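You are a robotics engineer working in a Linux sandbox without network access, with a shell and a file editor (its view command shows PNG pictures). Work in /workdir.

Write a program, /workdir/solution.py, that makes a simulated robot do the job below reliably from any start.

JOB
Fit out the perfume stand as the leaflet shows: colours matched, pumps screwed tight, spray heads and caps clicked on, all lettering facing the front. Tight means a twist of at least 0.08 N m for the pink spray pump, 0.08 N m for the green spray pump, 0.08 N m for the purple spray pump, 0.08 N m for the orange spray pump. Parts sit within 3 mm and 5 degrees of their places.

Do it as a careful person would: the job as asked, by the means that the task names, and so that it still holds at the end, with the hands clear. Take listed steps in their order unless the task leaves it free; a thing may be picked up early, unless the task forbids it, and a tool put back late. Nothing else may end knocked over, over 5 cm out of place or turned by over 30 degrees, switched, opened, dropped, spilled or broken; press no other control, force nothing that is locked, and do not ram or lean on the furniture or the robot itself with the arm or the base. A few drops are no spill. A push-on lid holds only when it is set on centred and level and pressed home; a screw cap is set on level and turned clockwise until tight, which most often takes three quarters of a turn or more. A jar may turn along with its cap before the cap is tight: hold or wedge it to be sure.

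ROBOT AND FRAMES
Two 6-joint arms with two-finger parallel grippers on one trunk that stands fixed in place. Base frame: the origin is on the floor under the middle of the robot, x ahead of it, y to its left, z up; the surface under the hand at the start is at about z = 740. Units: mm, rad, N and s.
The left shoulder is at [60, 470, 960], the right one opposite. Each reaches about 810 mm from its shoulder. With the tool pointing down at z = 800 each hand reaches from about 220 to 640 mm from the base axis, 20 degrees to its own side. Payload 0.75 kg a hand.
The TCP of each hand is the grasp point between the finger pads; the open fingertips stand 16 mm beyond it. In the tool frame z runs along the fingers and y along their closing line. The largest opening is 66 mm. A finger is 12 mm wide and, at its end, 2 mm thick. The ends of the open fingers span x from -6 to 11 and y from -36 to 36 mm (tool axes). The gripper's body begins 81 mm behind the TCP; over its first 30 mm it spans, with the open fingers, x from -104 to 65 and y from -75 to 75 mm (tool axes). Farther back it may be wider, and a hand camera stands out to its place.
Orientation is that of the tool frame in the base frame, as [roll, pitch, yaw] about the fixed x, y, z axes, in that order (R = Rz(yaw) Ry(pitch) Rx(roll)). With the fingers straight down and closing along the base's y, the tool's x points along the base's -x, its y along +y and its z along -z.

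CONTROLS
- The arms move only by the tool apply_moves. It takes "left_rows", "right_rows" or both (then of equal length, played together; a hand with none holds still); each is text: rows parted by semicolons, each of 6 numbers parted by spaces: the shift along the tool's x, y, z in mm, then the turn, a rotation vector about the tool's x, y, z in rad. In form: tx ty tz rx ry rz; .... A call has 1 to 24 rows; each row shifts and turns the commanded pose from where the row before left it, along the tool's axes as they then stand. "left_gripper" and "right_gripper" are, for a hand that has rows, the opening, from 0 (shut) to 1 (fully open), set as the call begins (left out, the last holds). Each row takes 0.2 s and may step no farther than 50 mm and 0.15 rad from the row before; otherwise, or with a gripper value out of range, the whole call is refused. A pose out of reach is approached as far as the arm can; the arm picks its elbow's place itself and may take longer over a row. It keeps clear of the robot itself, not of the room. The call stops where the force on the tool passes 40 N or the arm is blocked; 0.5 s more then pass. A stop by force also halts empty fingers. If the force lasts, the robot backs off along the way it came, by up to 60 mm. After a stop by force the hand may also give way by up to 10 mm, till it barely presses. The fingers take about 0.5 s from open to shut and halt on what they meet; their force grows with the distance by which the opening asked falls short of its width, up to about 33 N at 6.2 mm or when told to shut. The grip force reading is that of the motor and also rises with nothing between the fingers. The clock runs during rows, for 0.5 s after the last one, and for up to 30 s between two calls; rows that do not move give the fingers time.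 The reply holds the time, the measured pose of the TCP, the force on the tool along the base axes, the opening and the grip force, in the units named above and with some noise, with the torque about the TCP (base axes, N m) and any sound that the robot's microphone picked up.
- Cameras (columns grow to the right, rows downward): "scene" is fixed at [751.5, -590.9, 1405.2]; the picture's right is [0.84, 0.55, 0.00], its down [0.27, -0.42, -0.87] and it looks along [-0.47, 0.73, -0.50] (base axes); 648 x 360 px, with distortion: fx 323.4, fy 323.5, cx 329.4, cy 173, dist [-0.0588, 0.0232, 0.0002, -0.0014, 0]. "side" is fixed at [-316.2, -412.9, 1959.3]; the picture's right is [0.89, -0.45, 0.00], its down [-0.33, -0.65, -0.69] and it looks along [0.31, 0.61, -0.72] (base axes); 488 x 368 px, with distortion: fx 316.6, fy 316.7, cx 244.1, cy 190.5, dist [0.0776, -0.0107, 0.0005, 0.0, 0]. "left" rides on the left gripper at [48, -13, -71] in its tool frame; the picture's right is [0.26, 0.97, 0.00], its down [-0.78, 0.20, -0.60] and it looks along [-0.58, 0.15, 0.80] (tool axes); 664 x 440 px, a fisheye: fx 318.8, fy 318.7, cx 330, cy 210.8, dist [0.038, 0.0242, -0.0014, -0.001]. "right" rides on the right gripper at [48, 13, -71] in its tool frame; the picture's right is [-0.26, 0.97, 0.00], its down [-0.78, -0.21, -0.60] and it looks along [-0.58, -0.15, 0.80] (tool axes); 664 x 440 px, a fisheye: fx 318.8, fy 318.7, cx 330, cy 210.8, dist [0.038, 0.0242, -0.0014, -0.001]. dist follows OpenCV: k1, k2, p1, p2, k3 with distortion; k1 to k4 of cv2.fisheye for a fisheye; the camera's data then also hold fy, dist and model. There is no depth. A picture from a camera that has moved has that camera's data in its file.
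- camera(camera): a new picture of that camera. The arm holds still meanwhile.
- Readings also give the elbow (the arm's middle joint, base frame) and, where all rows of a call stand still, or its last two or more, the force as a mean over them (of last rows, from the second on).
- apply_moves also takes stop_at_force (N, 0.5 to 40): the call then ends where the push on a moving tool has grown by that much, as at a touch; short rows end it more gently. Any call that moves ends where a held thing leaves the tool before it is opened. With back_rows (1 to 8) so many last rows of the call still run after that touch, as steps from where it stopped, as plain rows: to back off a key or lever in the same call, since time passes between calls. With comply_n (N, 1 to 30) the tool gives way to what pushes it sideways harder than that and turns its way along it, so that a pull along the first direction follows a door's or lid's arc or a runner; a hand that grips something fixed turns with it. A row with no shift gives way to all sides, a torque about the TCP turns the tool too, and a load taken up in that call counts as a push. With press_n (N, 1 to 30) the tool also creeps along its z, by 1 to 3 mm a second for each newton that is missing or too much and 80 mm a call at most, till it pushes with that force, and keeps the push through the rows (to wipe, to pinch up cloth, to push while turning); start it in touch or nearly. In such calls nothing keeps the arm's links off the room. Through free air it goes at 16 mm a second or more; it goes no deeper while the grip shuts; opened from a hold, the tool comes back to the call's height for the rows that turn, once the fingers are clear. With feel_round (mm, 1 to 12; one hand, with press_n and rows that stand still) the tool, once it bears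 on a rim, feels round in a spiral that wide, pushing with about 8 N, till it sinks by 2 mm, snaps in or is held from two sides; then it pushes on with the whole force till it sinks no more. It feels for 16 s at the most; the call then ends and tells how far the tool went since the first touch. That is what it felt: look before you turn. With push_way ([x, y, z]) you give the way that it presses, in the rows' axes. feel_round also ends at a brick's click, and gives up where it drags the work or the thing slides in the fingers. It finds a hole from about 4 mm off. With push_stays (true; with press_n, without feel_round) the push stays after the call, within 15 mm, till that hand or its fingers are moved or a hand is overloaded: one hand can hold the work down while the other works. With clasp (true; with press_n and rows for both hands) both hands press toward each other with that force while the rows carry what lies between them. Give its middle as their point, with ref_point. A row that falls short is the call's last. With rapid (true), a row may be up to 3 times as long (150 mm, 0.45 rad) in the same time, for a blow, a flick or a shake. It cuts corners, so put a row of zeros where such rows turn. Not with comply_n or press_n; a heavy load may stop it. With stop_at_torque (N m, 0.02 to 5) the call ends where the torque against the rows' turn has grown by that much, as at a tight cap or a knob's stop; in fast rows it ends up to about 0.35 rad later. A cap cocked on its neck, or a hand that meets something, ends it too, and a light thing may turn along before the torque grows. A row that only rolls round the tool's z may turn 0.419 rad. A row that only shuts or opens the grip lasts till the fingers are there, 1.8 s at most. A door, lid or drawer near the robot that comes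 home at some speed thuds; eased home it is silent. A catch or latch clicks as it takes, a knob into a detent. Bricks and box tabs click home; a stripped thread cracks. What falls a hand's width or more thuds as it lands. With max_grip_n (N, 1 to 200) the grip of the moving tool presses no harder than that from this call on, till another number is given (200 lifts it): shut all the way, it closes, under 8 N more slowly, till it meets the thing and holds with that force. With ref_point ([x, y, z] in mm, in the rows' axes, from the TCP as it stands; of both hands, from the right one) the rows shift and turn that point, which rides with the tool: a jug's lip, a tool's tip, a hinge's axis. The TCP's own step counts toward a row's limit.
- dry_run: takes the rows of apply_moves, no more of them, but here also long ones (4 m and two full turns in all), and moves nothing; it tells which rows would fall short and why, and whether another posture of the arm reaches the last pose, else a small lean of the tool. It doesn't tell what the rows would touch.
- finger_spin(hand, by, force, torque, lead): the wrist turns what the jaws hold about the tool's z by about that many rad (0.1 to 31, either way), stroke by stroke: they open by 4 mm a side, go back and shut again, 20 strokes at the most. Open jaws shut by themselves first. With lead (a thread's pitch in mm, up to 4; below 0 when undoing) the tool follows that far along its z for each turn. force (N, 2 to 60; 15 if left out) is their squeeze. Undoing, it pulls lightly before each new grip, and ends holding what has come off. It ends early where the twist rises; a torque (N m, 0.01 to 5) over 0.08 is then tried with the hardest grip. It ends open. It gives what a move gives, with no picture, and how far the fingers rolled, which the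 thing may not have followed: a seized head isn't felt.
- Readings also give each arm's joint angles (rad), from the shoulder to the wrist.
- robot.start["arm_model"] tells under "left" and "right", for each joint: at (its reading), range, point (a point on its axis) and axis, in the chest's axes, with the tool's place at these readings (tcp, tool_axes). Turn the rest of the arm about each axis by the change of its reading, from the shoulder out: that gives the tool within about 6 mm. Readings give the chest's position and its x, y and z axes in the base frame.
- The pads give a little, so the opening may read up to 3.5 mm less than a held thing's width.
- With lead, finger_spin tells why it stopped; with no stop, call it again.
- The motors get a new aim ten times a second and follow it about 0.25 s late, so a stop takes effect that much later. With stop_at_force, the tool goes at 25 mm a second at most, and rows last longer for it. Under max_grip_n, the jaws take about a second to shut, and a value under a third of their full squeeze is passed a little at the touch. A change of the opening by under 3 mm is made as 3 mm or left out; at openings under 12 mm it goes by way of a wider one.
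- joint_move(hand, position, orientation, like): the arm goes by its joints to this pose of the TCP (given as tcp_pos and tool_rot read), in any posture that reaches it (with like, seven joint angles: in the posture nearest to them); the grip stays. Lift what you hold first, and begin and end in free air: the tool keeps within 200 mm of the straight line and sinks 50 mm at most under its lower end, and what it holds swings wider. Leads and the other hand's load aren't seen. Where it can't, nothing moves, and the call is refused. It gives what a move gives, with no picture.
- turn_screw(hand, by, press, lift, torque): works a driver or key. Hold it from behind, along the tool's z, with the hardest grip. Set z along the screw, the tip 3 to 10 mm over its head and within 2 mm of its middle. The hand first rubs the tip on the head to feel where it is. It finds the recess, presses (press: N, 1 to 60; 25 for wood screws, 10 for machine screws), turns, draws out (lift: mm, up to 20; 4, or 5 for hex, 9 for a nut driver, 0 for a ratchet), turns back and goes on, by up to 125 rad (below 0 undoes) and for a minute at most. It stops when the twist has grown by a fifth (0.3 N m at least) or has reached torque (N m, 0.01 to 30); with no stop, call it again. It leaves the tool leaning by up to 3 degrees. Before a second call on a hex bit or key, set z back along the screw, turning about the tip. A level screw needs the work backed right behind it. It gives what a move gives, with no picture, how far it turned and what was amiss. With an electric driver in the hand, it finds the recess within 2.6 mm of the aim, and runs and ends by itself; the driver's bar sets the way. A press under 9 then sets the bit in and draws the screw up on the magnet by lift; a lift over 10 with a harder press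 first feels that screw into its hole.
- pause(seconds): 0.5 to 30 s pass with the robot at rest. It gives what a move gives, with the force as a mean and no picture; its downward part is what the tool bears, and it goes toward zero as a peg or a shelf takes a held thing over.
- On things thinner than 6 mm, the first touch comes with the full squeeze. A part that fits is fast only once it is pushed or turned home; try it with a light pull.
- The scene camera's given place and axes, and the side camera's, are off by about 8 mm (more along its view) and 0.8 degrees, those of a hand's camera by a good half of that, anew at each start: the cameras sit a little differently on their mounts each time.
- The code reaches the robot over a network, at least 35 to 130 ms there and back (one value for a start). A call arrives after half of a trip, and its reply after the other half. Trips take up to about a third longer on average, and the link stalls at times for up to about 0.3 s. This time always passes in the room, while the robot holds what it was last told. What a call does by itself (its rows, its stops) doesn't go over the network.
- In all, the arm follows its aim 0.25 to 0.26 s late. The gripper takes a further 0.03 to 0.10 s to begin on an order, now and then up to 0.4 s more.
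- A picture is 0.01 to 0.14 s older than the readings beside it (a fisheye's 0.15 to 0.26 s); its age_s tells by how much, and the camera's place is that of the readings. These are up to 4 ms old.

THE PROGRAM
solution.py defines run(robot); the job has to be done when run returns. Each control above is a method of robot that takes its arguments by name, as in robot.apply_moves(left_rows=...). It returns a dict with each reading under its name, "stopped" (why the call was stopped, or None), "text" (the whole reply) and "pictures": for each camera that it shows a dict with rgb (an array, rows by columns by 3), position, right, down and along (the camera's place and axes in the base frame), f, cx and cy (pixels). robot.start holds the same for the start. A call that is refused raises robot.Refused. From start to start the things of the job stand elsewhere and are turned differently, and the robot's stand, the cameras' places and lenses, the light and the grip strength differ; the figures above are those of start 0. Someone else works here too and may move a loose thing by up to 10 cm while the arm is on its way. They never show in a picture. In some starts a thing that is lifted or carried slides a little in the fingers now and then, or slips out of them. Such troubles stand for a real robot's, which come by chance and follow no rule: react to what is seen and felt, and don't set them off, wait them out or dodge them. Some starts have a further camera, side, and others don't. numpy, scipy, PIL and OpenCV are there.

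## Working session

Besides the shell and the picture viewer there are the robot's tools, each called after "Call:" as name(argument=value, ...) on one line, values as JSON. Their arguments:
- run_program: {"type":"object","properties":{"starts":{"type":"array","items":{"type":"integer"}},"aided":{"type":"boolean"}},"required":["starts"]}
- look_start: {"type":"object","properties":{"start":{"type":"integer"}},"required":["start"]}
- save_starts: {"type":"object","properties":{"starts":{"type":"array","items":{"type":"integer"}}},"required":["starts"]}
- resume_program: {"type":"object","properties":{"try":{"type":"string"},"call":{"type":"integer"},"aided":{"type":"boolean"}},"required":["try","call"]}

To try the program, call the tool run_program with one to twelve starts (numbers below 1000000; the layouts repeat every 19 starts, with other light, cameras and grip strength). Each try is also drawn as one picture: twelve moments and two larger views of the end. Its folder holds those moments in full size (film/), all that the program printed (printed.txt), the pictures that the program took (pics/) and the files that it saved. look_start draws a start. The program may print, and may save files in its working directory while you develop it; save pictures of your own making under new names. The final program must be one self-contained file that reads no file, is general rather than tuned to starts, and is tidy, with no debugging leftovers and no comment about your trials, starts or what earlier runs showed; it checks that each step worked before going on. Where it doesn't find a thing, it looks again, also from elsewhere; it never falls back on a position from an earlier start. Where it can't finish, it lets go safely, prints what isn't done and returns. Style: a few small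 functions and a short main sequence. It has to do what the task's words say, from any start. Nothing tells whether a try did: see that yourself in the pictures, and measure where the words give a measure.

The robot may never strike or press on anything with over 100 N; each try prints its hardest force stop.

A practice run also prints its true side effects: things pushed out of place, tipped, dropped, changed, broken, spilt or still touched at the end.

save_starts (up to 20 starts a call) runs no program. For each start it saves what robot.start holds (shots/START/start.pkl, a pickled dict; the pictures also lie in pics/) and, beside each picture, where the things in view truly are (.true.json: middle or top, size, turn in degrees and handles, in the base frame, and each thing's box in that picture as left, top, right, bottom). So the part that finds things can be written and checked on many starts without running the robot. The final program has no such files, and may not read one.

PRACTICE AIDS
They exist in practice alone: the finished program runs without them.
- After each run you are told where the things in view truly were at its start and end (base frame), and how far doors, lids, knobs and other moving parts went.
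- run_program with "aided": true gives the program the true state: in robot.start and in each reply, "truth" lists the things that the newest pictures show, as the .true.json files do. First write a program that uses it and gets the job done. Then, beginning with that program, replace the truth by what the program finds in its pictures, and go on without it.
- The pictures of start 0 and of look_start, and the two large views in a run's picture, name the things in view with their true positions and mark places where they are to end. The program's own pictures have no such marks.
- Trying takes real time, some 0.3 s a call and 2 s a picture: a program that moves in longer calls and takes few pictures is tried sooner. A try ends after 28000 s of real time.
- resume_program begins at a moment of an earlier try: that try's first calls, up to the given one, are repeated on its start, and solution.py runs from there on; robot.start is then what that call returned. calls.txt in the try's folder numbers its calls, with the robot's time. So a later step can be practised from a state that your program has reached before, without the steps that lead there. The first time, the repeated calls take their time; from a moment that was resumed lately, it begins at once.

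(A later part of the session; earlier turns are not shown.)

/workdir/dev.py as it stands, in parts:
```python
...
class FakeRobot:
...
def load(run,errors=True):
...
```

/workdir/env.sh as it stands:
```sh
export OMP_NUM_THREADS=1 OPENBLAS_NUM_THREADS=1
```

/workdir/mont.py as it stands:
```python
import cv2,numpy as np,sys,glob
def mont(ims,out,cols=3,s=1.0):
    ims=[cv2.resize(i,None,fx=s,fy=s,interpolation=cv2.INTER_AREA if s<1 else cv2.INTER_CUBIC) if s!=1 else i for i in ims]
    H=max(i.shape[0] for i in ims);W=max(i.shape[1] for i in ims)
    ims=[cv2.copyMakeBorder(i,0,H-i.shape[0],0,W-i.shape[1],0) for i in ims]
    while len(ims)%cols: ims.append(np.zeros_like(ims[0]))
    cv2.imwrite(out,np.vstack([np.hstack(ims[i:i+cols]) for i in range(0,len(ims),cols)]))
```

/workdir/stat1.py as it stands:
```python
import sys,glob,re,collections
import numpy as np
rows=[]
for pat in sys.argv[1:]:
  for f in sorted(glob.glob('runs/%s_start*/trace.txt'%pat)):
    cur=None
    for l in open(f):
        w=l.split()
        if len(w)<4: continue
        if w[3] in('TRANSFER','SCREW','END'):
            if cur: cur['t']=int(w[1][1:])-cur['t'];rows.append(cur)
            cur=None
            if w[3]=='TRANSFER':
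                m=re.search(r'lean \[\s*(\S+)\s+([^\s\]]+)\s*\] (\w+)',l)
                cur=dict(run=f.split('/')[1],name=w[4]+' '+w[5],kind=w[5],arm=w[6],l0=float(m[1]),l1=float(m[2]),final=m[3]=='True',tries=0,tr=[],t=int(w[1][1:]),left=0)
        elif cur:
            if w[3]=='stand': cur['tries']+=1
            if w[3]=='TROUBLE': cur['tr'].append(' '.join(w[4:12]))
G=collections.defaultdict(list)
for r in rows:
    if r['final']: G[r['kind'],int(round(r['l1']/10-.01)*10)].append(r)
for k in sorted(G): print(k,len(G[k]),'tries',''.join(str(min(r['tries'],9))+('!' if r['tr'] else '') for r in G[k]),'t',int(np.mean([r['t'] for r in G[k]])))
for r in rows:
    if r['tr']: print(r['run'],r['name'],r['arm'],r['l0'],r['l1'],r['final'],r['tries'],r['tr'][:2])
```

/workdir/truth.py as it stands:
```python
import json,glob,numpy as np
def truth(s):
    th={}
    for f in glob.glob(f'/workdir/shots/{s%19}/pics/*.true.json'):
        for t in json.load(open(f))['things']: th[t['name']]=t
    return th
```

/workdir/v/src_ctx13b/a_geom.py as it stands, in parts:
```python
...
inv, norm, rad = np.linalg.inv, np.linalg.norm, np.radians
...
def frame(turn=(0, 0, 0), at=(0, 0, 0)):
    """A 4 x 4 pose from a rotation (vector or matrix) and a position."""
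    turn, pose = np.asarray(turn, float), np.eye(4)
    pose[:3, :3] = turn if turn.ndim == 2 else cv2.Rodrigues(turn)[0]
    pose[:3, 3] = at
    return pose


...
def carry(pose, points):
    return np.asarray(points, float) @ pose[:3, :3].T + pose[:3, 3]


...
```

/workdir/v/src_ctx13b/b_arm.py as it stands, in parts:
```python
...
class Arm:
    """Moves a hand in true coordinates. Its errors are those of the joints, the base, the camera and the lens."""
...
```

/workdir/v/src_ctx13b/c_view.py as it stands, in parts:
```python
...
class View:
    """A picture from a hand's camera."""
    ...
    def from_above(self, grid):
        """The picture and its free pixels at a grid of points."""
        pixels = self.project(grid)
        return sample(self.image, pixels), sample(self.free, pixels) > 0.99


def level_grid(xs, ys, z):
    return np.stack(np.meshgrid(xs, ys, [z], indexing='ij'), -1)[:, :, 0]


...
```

```bash
cd /workdir && . ./env.sh && timeout 100 python stat1.py 023 024 025 027 | grep "^(" | cut -c1-200; grep -h "TRANSFER.*cap" runs/02[3457]_*/trace.txt | grep -v "lean \[0\.\|lean \[ \?[0-2]\?[0-9]\.[0-9 ]* \+[0-2]\?[0-9]\." | awk '{print $5,$6,$7,$9,$10,$11,$12,$13}' | awk '{a=$4; b=$5; gsub(/[\[\]]/,"",a); gsub(/[\[\]]/,"",b); if (a-b>3 || b-a>3) print}'; grep -n "plan" runs/027_start206/trace.txt | sed -n 15,24p; sed -n 347,412p runs/027_start206/trace.txt | grep -E "hold|stack|push|TROUBLE|TEXT" | cut -c1-150
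```

```text
('bottle', 0) 128 tries 112111110!1321115!121111111111112111111112122111111111124113111131112111111111111111111211111111311111111111111210!0!111111111111121 t 43
('bottle', 10) 34 tries 1121110!112110!21111120!0!1110!11111121 t 46
('bottle', 20) 11 tries 11113120!211 t 48
('bottle', 30) 10 tries 5!141121111 t 56
('bottle', 40) 7 tries 1211111 t 48
('bottle', 50) 16 tries 5115!3115!11221211 t 61
('cap', 0) 70 tries 111150!111111121210!111111115!0!111111211111111112111121111122211111121112 t 42
('cap', 10) 27 tries 11110!1111111111110!111111211 t 38
('cap', 20) 21 tries 10!141113!1111111121112 t 56
('cap', 30) 33 tries 15!1115!515111212111111113111111121 t 48
('cap', 40) 21 tries 1113311114111120!11111 t 47
('cap', 50) 22 tries 11211112!3!1211111115!121 t 63
('cap', 60) 3 tries 5!5!5! t 136
('head', 0) 102 tries 1115!0!0!0!11115!5!5!5!5!5!5!111110!10!11111111113!0!1111!3!0!10!111111111110!111111111111111111111111111111111111111110!0!1 t 41
('head', 10) 34 tries 11110!0!5!111111111111111111111111111 t 38
('head', 20) 38 tries 1115!5!110!1111111111110!1111111111110!1111 t 39
('head', 30) 26 tries 11111111111111111111111121 t 45
('head', 40) 19 tries 111113!112!1111!5!1!13!11 t 63
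('head', 60) 3 tries 5!11 t 78
('plate', 0) 15 tries 0!0!1111111!1!111!11 t 65
('plate', 10) 35 tries 1110!0!11111111111111111115!1111111111 t 64
('plate', 20) 2 tries 11 t 64
('pump', 0) 60 tries 111111111111111111211111111111111111121111111111111111111111 t 40
('pump', 10) 29 tries 11111221111111121111111111111 t 43
('pump', 20) 19 tries 1112111211121121111 t 45
('pump', 30) 33 tries 111111111111111120!121111111111221 t 44
('pump', 40) 25 tries 1212!111111121111111111111 t 47
('pump', 50) 17 tries 11112122211111121 t 56
('pump', 60) 15 tries 10110!1110111011 t 45
orange cap right [40.15 50.02] True [ 400.29
orange cap right [39.5 49.98] True [479.46 -93.79
purple cap right [29.77 60. ] True [310.14
purple cap right [39.61 50. ] True [310.71
purple cap right [40.12 49.99] True [325.49 54.95
purple cap left [36.79 49.99] True [485.35 73.1
purple cap right [39.63 49.97] True [359.68 -86.69
orange cap right [40.28 49.98] True [ 363.62
pink cap left [39.91 50. ] True [410.62
pink cap left [41.79 50.01] True [416.39 175.54
purple cap right [29.88 59.97] True [311.01 -37.31
purple cap right [39.72 50. ] True [310.86
orange cap right [39.87 50.03] True [272.02 -64.58
purple cap left [40.19 49.99] True [487.43 79.98
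orange cap right [39.54 50.03] True [478.96 -94.62
purple cap right [39.66 49.99] True [324.89 53.94
orange cap right [39.51 49.99] True [271.27 -62.23
purple cap left [41.01 50.03] True [487.54 79.93
purple cap right [39.53 49.99] True [360. -86.67
orange cap right [39.67 49.98] True [ 363.27
purple cap right [29.73 60. ] True [310.94
purple cap right [39.95 49.99] True [310.6 -37.96
purple cap right [40.4 50.01] True [311.87 -36.16
purple cap right [40.07 50. ] True [325.15
orange cap right [39.84 50.01] True [274.18 -64.55
346:c545 t891 v115 plan 8.90
412:c659 t1055 v139 plan 7.10
481:c774 t1220 v162 plan 0.00
516:c824 t1292 v172 plan 6.30
537:c855 t1342 v178 plan 2.20
c561 t921 v119 hold purple cap [-1.46 -0.3  -0.13] [ 0.11 -2.68  0.01] [ 0.33  0.16  0.12  0.22  0.16  0.16 -0.01 -0.06 -0.09] 186 26.00
c561 t921 v119 stack purple head [ 0.3  -0.15 -0.27] 0.94 0.94 50
c563 t924 v120 hold purple cap [-1.15 -0.32  0.19] [ 0.22 -2.31  0.01] [ 0.6   0.49  0.43  0.48  0.47  0.39 -0.1  -0.1  -0.05] 75 25.10
c570 t933 v120 push 9 6.60 (-6.70 -8.60 32.00) 6
c577 t941 v122 hold purple cap [-0.69  0.15 -0.75] [ 0.09 -0.04 -0.01] [ 0.54  0.35  0.48  0.44  0.35  0.    0.01 -0.07 -0.03] 179 25.10
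c577 t941 v122 stack purple head [0.39 0.7  0.01] 0.97 1.00 32
c579 t943 v123 hold purple cap [ 0.01 -0.03  0.03] [ 0.13 -0.06 -0.01] [ 0.6   0.46  0.53  0.5   0.45 -0.06 -0.04 -0.09 -0.04] 82 25.10
c586 t952 v123 push 9 7.02 (-6.10 -6.10 31.40) 6
c593 t960 v125 hold purple cap [-0.34  0.13 -0.5 ] [ 0.08 -0.15  0.02] [ 0.55  0.42  0.49  0.45  0.41 -0.01  0.02 -0.04 -0.06] 179 25.10
c593 t960 v125 stack purple head [-0.48 -0.81  0.06] 0.97 0.97 33
c595 t962 v126 hold purple cap [ 0.15 -0.11  0.2 ] [ 0.1  0.2 -0. ] [ 0.58  0.44  0.51  0.49  0.45 -0.04 -0.04 -0.07 -0.03] 85 25.10
c609 t978 v128 hold purple cap [-0.47  0.2  -1.01] [ 0.11 -3.56 -0.03] [ 0.52  0.4   0.41  0.43  0.39 -0.05 -0.04 -0.02 -0.08] 191 25.10
c609 t978 v128 stack purple head [-0.12  0.25 -0.38] 0.97 0.97 33
c611 t980 v129 hold purple cap [ 0.46 -0.15  0.41] [-0.    0.16  0.01] [ 0.53  0.42  0.47  0.43  0.43 -0.06 -0.05 -0.06 -0.1 ] 91 25.10
c623 t994 v131 hold purple cap [-0.37  0.1  -0.32] [-0.01 -0.39 -0.04] [ 0.58  0.41  0.49  0.48  0.41 -0.01  0.01 -0.06 -0.05] 189 25.10
c623 t994 v131 stack purple head [-0.01  0.08 -0.06] 0.88 0.92 36
c625 t996 v132 hold purple cap [ 0.46 -0.1   0.41] [-0.03  0.21  0.01] [ 0.54  0.42  0.47  0.46  0.44 -0.05 -0.06 -0.05 -0.06] 91 25.10
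c633 t1005 v132 TROUBLE the purple cap does not go into its seat 
c639 t1019 v133 hold purple cap [-0.08  0.1  -0.25] [ 0.05  0.45 -0.19] [0.85] 112 25.10
c643 t1024 v133 push 2 1.53 (-7.70 -7.60 8.50) 6
```

```bash
cd /workdir && . ./env.sh && cat dev.py && cat t82.py && grep -h "TRANSFER gold plate" runs/02[3457]_*/trace.txt | grep -c False; grep -A14 "left the tool" runs/023_start125/trace.txt | tail -32 | cut -c1-170
```

```text
import pickle,glob,json,os,sys,time
from mont import mont
from truth import truth
import traceback
DBG=[]
def note(*a): pass
exec(''.join(open(f).read() for f in sorted(glob.glob('/workdir/src/*.py'))))
np.set_printoptions(precision=2, suppress=True, linewidth=200)
class FakeRobot:
    def __init__(s,start): s.start=start
def startof(s): return pickle.load(open(f'/workdir/shots/{s}/start.pkl','rb'))
def draw(view,edges=(),s=1,gamma=1,mask=False):
    im=(255*(view.image[...,::-1]/255).clip(0,1)**gamma).astype('u1')
    im=cv2.resize(im,None,fx=s,fy=s,interpolation=cv2.INTER_CUBIC)
    if mask:
        c,_=cv2.findContours(cv2.resize(view.free,None,fx=s,fy=s).astype('u1'),cv2.RETR_LIST,cv2.CHAIN_APPROX_NONE);cv2.drawContours(im,c,-1,(255,255,0),1)
    for e in edges:
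        if e.view is not view: continue
        for u,hit,fr in zip(e.found-e.offsets[:,None]*e.normals,e.hits(),e.free):
            cv2.circle(im,tuple(np.round((u+.5)*s-.5).astype(int)),1,(0,255,0) if hit else (0,0,255) if fr else (255,0,0),-1)
    return im
def load(run,errors=True):
    D=pickle.load(open(glob.glob(f'/workdir/runs/{run}/dev.pkl')[0],'rb'))
    arms={h:Arm(FakeRobot(D['start']),h) for h in ('left','right')};views=[]
    if errors and 'errors' in D:
        for a,e in zip(arms.values(),D['errors']): a.errors=e
    for i,v in enumerate(D['views']):
        a=arms[v['side']];a.joints,a.opening=v['joints'],v['opening']
        w=View(a,{**v['picture'],'rgb':cv2.imdecode(v['picture']['rgb'],1)});w.tag=v['tag'];w.index=i;w.truth=v['truth'];views.append(w)
    return D,arms,views
def crop(v,p,mm=55,size=300,im=None,s=1):
    u=v.project(np.array(p,float));r=mm*320/norm(np.array(p)-v.eye[:3,3])
    up=v.project(np.array(p,float)+Z)-u;a=np.arctan2(up[0],-up[1]);k=size/2/r/s;u=(u+.5)*s-.5
    R=k*np.array([[np.cos(a),np.sin(a)],[-np.sin(a),np.cos(a)]])
    return cv2.warpAffine(v.image[...,::-1].clip(0,255).astype('u1') if im is None else im,np.c_[R,size/2-R@u],(size,size),flags=cv2.INTER_CUBIC)
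HEIGHT={'bottle':(0,70),'pump':(-48,27),'head':(0,14),'cap':(0,39),'plate':(0,22)}
def true_pose(t):
    k=t['name'].split()[-1];lo,hi=HEIGHT[k]
    return frame(rad(t['yaw'])*Z,t['centre'])@shift(z=-(lo+hi)/2)
def prep(run):
    D,arms,views=load(run)
    for a in arms.values(): a.white=white_of([v for v in views if v.arm is a and v.tag=='survey'],D['stand'])
    return D,arms,views
def bench_at(D,i):
    b=Bench(FakeRobot(D['start']));d=D['views'][i]
    for a,e,w in zip(b.arms,D['errors'],D['white']): a.errors,a.white=e,w
    for p in b.parts.values(): p.pose,p.fitted=d['poses'][p.name]
    b.stand,b.fixtures,b.bare,b.holes,b.holder,b.floor=d['stand'],D['fixtures'],D['bare'],D['holes'],D['holder'],TABLE
    return b
from dev import *
ims=[]
for f in sorted(glob.glob('runs/026_*')):
    D=pickle.load(open(f+'/dev.pkl','rb'));D['views']=D['views'][-5:]
    arms={h:Arm(FakeRobot(D['start']),h) for h in ('left','right')}
    for a,e in zip(arms.values(),D['errors']): a.errors=e
    t=D['views'][-1]['truth']['name plate'];print(f[-3:],t['centre'],t['yaw'],t.get('tilt'),t.get('foot_top_z'),[x[3] for x in D['log'] if x[0]!='DBG' and x[3][0]=='DROP'][0][1:])
    row=[]
    for v in (D['views'][0],D['views'][3]):
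        a=arms[v['side']];a.joints,a.opening=v['joints'],v['opening']
        w=View(a,{**v['picture'],'rgb':cv2.imdecode(v['picture']['rgb'],1)});row.append(cv2.putText(crop(w,t['centre'],90,330),f[-3:],(3,14),0,.5,(0,0,255)))
    ims.append(np.hstack(row))
cv2.imwrite('v/show.png',np.vstack([np.hstack(ims[i:i+2]) for i in range(0,8,2)]))
0
c213 t377 v63 TROUBLE the left arm was stopped in row 3 (left hand): the held thing left the tool; the commanded pose is now the measured one 
c227 t402 v68 identify purple bottle ([350.42  94.75 739.91] [-0. -0.  1.]) [1. 0. 0. 0.]
c229 t406 v69 inspect orange bottle True [ 1.66 -5.23 -4.01  0.  ]
c229 t406 v69 plan 0.40
c229 t406 v69 TRANSFER orange bottle left lean [0.12 0.  ] True [424.48 179.02 750.48]
c233 t412 v71 locate orange bottle [-0.51  0.19 -0.01] [-0.01 -0.05 -0.64] 1.90
c235 t415 v71 lead [ 1.41 -0.79 16.93]
c236 t416 v71 glide [ -5.66   3.06 -11.63] [ 0.95 -0.12  0.08]
c237 t417 v71 glide [-2.5 -0.3 -8. ] [ 0.    0.31 -0.62]
c238 t420 v71 grip 31.30 22.60
c243 t427 v73 hold orange bottle [-0.65  0.19  0.97] [-0.7   0.45  0.6 ] [0.77] 390 31.30
c243 t427 v73 stand [-0.25  0.04 -0.33] [-0.04 -0.01 -0.16] 0.95 173
c245 t429 v74 hold orange bottle [-0.21 -0.04  0.1 ] [ 0.27 -0.22 -0.14] [0.8] 196 31.30
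c246 t430 v74 lead [ 1.78 -0.27 16.97]
c247 t431 v74 glide [ -6.58   1.61 -12.32] [ 0.77 -0.71  0.82]
--
c863 t1409 v179 TEXT stopped in row 8 (left hand): the held thing left the tool; the commanded pose is now the measured one stopped in row 8 (left hand): the held thing l
c863 t1409 v179 TROUBLE the left arm was stopped in row 8 (left hand): the held thing left the tool; the commanded pose is now the measured one 
c877 t1435 v184 identify gold plate None [ 0.36 -0.48]
c902 t1474 v196 identify gold plate None [ 0.36 -0.48]
c902 t1474 v196 TROUBLE the gold plate is not to be seen 
c918 t1510 v201 identify gold plate ([293.21 272.88 738.86] [0. 0. 1.]) [ 0.49 -0.57]
c918 t1510 v201 plan 3.20
c918 t1510 v201 TRANSFER gold plate left lean [ 0.01 11.  ] True [481.78 108.82 753.58]
c922 t1517 v203 locate gold plate [ 0.72 -4.66 -1.26] [-0.   -0.01  4.08] 0.32
c922 t1517 v203 TROUBLE the gold plate is not where it was 
c936 t1542 v208 identify gold plate None [ 0.49 -0.57]
c961 t1581 v220 identify gold plate None [ 0.49 -0.57]
c961 t1581 v220 TROUBLE the gold plate is not to be seen 
c977 t1616 v225 identify gold plate None [ 0.49 -0.57]
c1002 t1654 v237 identify gold plate None [ 0.49 -0.57]
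c1002 t1654 v237 TROUBLE the gold plate is not to be seen 
```

```bash
cd /workdir && cat src/a_geom.py src/c_view.py
```

```text
"""Fits out the perfume stand: bottles, pumps, spray heads, caps and the name plate."""
import collections
import contextlib
import copy
import itertools

import cv2
import numpy as np
from scipy.ndimage import gaussian_filter1d
from scipy.spatial import ConvexHull, cKDTree
from scipy.spatial.transform import Rotation

inv, norm, rad = np.linalg.inv, np.linalg.norm, np.radians
X, Y, Z = np.eye(3)


# ---------------------------------------------------------------- geometry

def frame(turn=(0, 0, 0), at=(0, 0, 0)):
    """A 4 x 4 pose from a rotation (vector or matrix) and a position."""
    turn, pose = np.asarray(turn, float), np.eye(4)
    pose[:3, :3] = turn if turn.ndim == 2 else cv2.Rodrigues(turn)[0]
    pose[:3, 3] = at
    return pose


def shift(x=0, y=0, z=0):
    return frame(at=(x, y, z))


def turn_of(pose):
    return Rotation.from_matrix(pose[:3, :3]).as_rotvec()


def carry(pose, points):
    return np.asarray(points, float) @ pose[:3, :3].T + pose[:3, 3]


def unit(v):
    return v / (norm(v, axis=-1, keepdims=True) + 1e-12)


def wrap(angle):
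    return (angle + np.pi) % (2 * np.pi) - np.pi


def yaw_of(pose):
    return np.arctan2(pose[1, 0], pose[0, 0])


def between(a, b, share):
    """The pose that lies this share of the way from a to b."""
    pose = a @ frame(share * turn_of(inv(a) @ b))
    pose[:3, 3] = a[:3, 3] + share * (b[:3, 3] - a[:3, 3])
    return pose


# ---------------------------------------------------------------- arm kinematics

UPPER, CRANK, FOREARM, HAND = 300.0, 59.55, 300.0, 199.8
LOWEST = np.array([-2.9, -1.7, 0.42, -2.9, 0.2, -2.95])
HIGHEST = np.array([2.9, 1.17, 3.0, 2.9, 2.12, 2.95])


def forward(shoulder, q):
    return (frame(q[0] * Z, shoulder) @ frame(q[1] * Y) @ frame(q[2] * Y, (CRANK, 0, UPPER))
            @ frame(q[3] * Z) @ frame(q[4] * Y, (0, 0, FOREARM)) @ frame(q[5] * Z) @ shift(z=HAND))


def inverse(shoulder, poses):
    """Joint angles (elbow up, wrist bent down) for one or many tool poses. Out of reach, the arm is straight."""
    axes = poses[..., :3, :3]
    x, y, z = np.moveaxis(poses[..., :3, 3] - HAND * axes[..., 2] - shoulder, -1, 0)
    out, link, crank = np.hypot(x, y), np.hypot(UPPER, CRANK), np.arctan2(CRANK, UPPER)
    bend = np.arccos(np.clip((out ** 2 + z ** 2 - link ** 2 - FOREARM ** 2) / (2 * link * FOREARM), -1, 1))
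    waist = np.arctan2(y, x)
    lean = np.arctan2(out, z) - np.arctan2(FOREARM * np.sin(bend), link + FOREARM * np.cos(bend))
    cw, sw, cp, sp = np.cos(waist), np.sin(waist), np.cos(lean + bend), np.sin(lean + bend)
    forearm = np.stack([np.stack([cw * cp, sw * cp, -sp], -1), np.stack([-sw, cw, 0 * cw], -1),
                        np.stack([cw * sp, sw * sp, cp], -1)], -2)
    w = forearm @ axes
    return np.stack([waist, lean - crank, bend + crank, np.arctan2(w[..., 1, 2], w[..., 0, 2]),
                     np.arccos(np.clip(w[..., 2, 2], -1, 1)), np.arctan2(w[..., 2, 1], -w[..., 2, 0])], -1)


# ---------------------------------------------------------------- pictures

TABLE, STAND_TOP = 740.0, 770.0
FINGER = np.array([[(x, y, z) for x in xs for y in ys] for xs, ys, z in (
    ((-1.2, 8.5), (-0.2, 2), 15.8), ((-22, 20.5), (5.7, 26.5), -42), ((-26, 29), (6.5, 32), -50),
    ((-26, 30), (7, 35), -62), ((-20, 26), (8, 38), -81))])


def fingers(opening):
    """The corners of both fingers' cross sections, from the tip back, in the tool frame."""
    return (FINGER + opening / 2 * Y) * np.array([[1, 1, 1], [1, -1, 1]])[:, None, None]


def sample(image, pixels):
    flat = pixels.reshape(-1, pixels.shape[-2], 2).astype(np.float32)
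    out = cv2.remap(image, flat[..., 0], flat[..., 1], cv2.INTER_LINEAR)
    return out.reshape(pixels.shape[:-1] + image.shape[2:])


class View:
    """A picture from a hand's camera."""

    def __init__(self, arm, picture=None):
        picture = picture or arm.robot.camera(camera=arm.side)['pictures'][arm.side]
        self.arm, self.joints, self.opening = arm, arm.joints, arm.opening
        self.focal, self.centre = np.array([picture['f'], picture['fy']]), np.array([picture['cx'], picture['cy']])
        self.bend = np.r_[picture['dist'][::-1], 1]
        self.image = cv2.GaussianBlur(picture['rgb'].astype(np.float32), (0, 0), 0.7)
        self.labels, self.load = {}, []
        self.place()

    def place(self):
        """Works out where the camera was and which pixels the fingers leave free."""
        self.eye = self.arm.tool(self.joints) @ self.arm.mount()
        free = np.zeros(self.image.shape[:2], np.uint8)
        free[3:-3, 3:-3] = 1
        for finger in carry(inv(self.arm.mount()), fingers(self.opening)):
            for a, b in zip(finger, finger[1:]):
                sections = [self.lens(a + share * (b - a)) for share in np.linspace(0, 1, 5)]
                for pair in zip(sections, sections[1:]):
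                    cv2.fillConvexPoly(free, cv2.convexHull(np.vstack(pair).round().astype(np.int32)), 0)
        self.free = cv2.erode(free, np.ones((5, 5))).astype(np.float32)

    def paint(self, mask, solids, value, grow=0):
        """Draws convex solids into a mask."""
        for corners in solids:
            seen = carry(inv(self.eye), corners)
            if (seen[:, 2] > 0.2 * norm(seen, axis=1)).all():
                hull = cv2.convexHull((self.lens(seen) * 8).round().astype(np.int32))
                cv2.fillConvexPoly(mask, hull, value, shift=3)
                if grow:
                    cv2.polylines(mask, [hull], True, value, 2 * grow, shift=3)
        return mask

    def past(self, solids):
        """This view without the pixels that the solids cover."""
        view = copy.copy(self)
        view.free = self.paint(self.free.copy(), solids, 0, 3)
        return view

    def lens(self, points, zoom=None):
        off = np.hypot(points[..., 0], points[..., 1]) + 1e-9
        angle = np.minimum(np.arctan2(off, points[..., 2]), 1.6)
        scale = angle * np.polyval(self.bend, angle ** 2) / off * (1 + (self.arm.errors[15] if zoom is None else zoom))
        return points[..., :2] * scale[..., None] * self.focal + self.centre

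    def project(self, points):
        return self.lens(carry(inv(self.eye), points))

    def ray(self, pixels):
        flat = (np.asarray(pixels, float) - self.centre) / self.focal / (1 + self.arm.errors[15])
        angle = size = norm(flat, axis=-1, keepdims=True) + 1e-9
        for _ in range(8):
            angle = size / np.polyval(self.bend, angle ** 2)
        return np.concatenate([flat / size * np.sin(angle), np.cos(angle)], -1) @ self.eye[:3, :3].T

    def labels_at(self, pixels):
        if not self.labels:
            self.labels['all'] = labels_of(self.image, self.arm.white)
        column, row = np.moveaxis(np.clip(pixels + 0.5, 0, np.subtract(self.free.shape[::-1], 1)).astype(int), -1, 0)
        return np.where(self.free[row, column] > 0, self.labels['all'][row, column], LABEL['hidden'])

    def from_above(self, grid):
        """The picture and its free pixels at a grid of points."""
        pixels = self.project(grid)
        return sample(self.image, pixels), sample(self.free, pixels) > 0.99


def level_grid(xs, ys, z):
    return np.stack(np.meshgrid(xs, ys, [z], indexing='ij'), -1)[:, :, 0]


def least_squares(residuals, sigma, scale, rounds=3, start=None):
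    """Robust Gauss-Newton fit of values expected near zero. Gives the values and their covariance."""
    x = np.zeros(len(sigma)) if start is None else start / sigma
    for _ in range(rounds):
        miss = residuals(x * sigma)
        slope = np.array([residuals((x + 1e-4 * e) * sigma) - miss for e in np.eye(len(x))]) / 1e-4
        change = np.zeros(len(x))
        for _ in range(4):
            weighted = slope / (1 + ((miss + change @ slope) / scale) ** 2)
            normal = weighted @ slope.T + np.eye(len(x))
            change = -np.linalg.solve(normal, weighted @ miss + x)
        x = x + change
    return x * sigma, inv(normal) * np.outer(sigma, sigma)


class Edges:
    """Where a picture shows the edges on which given points of a model should lie."""

    def __init__(self, view, pose, points, tangents, strength, reach, free=None):
        pixels = view.project(carry(pose, points))
        along = unit(view.project(carry(pose, points + 0.05 * tangents)) - pixels)
        self.view, self.points, self.normals = view, points, along[:, ::-1] * [-1, 1]
        offsets = np.arange(-reach - 2.5, reach + 2.6, 0.5)
        lines = pixels[:, None] + offsets[:, None] * self.normals[:, None]
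        profile = sum(sample(view.image, lines + side * along[:, None]) for side in (-1.2, 0, 1.2)) / 3
        power, offsets = strength(profile), offsets[4:-4]
        peaks = np.where((power[:, 1:-1] >= power[:, 2:]) & (power[:, 1:-1] >= power[:, :-2]), power[:, 1:-1], 0)
        best = np.argmax(peaks * np.exp(-0.8 * (offsets[1:-1] / reach) ** 2), 1)
        a, b, c = (power[np.arange(len(best)), best + i] for i in range(3))
        self.offsets = offsets[best + 1] + 0.25 * np.clip((a - c) / (a - 2 * b + c - 1e-9), -1, 1)
        self.found = pixels + self.offsets[:, None] * self.normals
        self.free = sample(view.free if free is None else free, np.stack([pixels, self.found], 1)).min(1) > 0.99
        self.weights = np.clip((peaks[np.arange(len(best)), best] - 0.04) / 0.12, 0, 1) * self.free

    def misses(self, in_camera, zoom=None):
        return ((self.view.lens(carry(in_camera, self.points), zoom) - self.found) * self.normals).sum(1) * self.weights

    def hits(self):
        return (abs(self.offsets) < 1) & (self.weights > 0.4)


def in_sight(edges):
    return sum(marks.free.sum() for marks in edges)


def share_found(edges, least=1):
    """Of the model's points that are in sight, the share that lies on edges."""
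    return sum(marks.hits().sum() for marks in edges) / max(in_sight(edges), least)


def contrast(profile):
    """The step in brightness and in hue across each place of the profiles, relative to the brightness there."""
    inner, outer = profile[:, 2:-6], profile[:, 6:-2]
    step = (outer - inner) / ((outer + inner).mean(2, keepdims=True) / 2 + 15)
    return step.mean(2), norm(step - step.mean(2, keepdims=True), axis=2)


def any_edge(profile):
    bright, hue = contrast(profile)
    return np.hypot(0.7 * bright, 2 * hue)


def fit(match, pose, sigma, reaches, axes=None):
    """Moves a model onto its edges. Sigma holds the leeway: turns, then shifts, along the axes of a given pose."""
    axes = shift(*pose[:3, 3]) if axes is None else axes

    def moved(x):
        return axes @ frame(x[:3], x[3:]) @ inv(axes) @ pose

    x, sigma = np.zeros(6), np.array(sigma, float)
    for reach in reaches:
        edges = match(moved(x), reach)
        x, spread = least_squares(lambda x: np.concatenate([e.misses(inv(e.view.eye) @ moved(x)) for e in edges]),
                                  sigma, max(reach / 5, 0.5), 1, x)
    return moved(x), match(moved(x), 2), np.sqrt(np.diag(spread))
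```

```bash
cd /workdir && . ./env.sh && cat > t83.py <<'E'
from dev import *
ims=[]
for run in ['026_start171','026_start183','026_start189','023_start125']:
    D=pickle.load(open(f'runs/{run}/dev.pkl','rb'));D['views']=D['views'][-5:] if run<'026z' and run>'026' else D['views'][179:184]
    arms={h:Arm(FakeRobot(D['start']),h) for h in ('left','right')}
    for a,e in zip(arms.values(),D['errors']): a.errors=e
    t=D['views'][-1]['truth']['name plate'];print(run,{k:v for k,v in t.items() if k not in('box','name')})
    row=[]
    for v in (D['views'][0],D['views'][1],D['views'][3]):
        a=arms[v['side']];a.joints,a.opening=v['joints'],v['opening']
        w=View(a,{**v['picture'],'rgb':cv2.imdecode(v['picture']['rgb'],1)})
        P=frame(rad(t['yaw'])*Z,t['centre'])
        g=carry(P,level_grid(np.arange(-75,75,.33),np.arange(25,-25,-.33),1.5)).swapaxes(0,1)
        row.append(w.from_above(g)[0][...,::-1].clip(0,255).astype('u1'))
    ims.append(np.hstack(row))
cv2.imwrite('v/show.png',np.vstack(ims))
E
timeout 200 python t83.py
```

```text
026_start171 {'centre': [355.0, 326.0, 755.0], 'size': [120.0, 3.0, 22.0], 'yaw': -141.0, 'tilt': 94, 'foot_top_z': [748.0, 763.0]}
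026_start183 {'centre': [403.0, 123.0, 749.0], 'size': [120.0, 3.0, 22.0], 'yaw': -122.0, 'tilt': 90, 'foot_top_z': [748.0, 751.0]}
026_start189 {'centre': [326.0, 82.0, 773.0], 'size': [120.0, 3.0, 22.0], 'yaw': 172.0, 'tilt': 90, 'foot_top_z': [772.0, 775.0]}
023_start125 {'centre': [286.0, 263.0, 745.0], 'size': [120.0, 3.0, 22.0], 'yaw': -83.0, 'tilt': 111, 'foot_top_z': [740.0, 751.0]}
```

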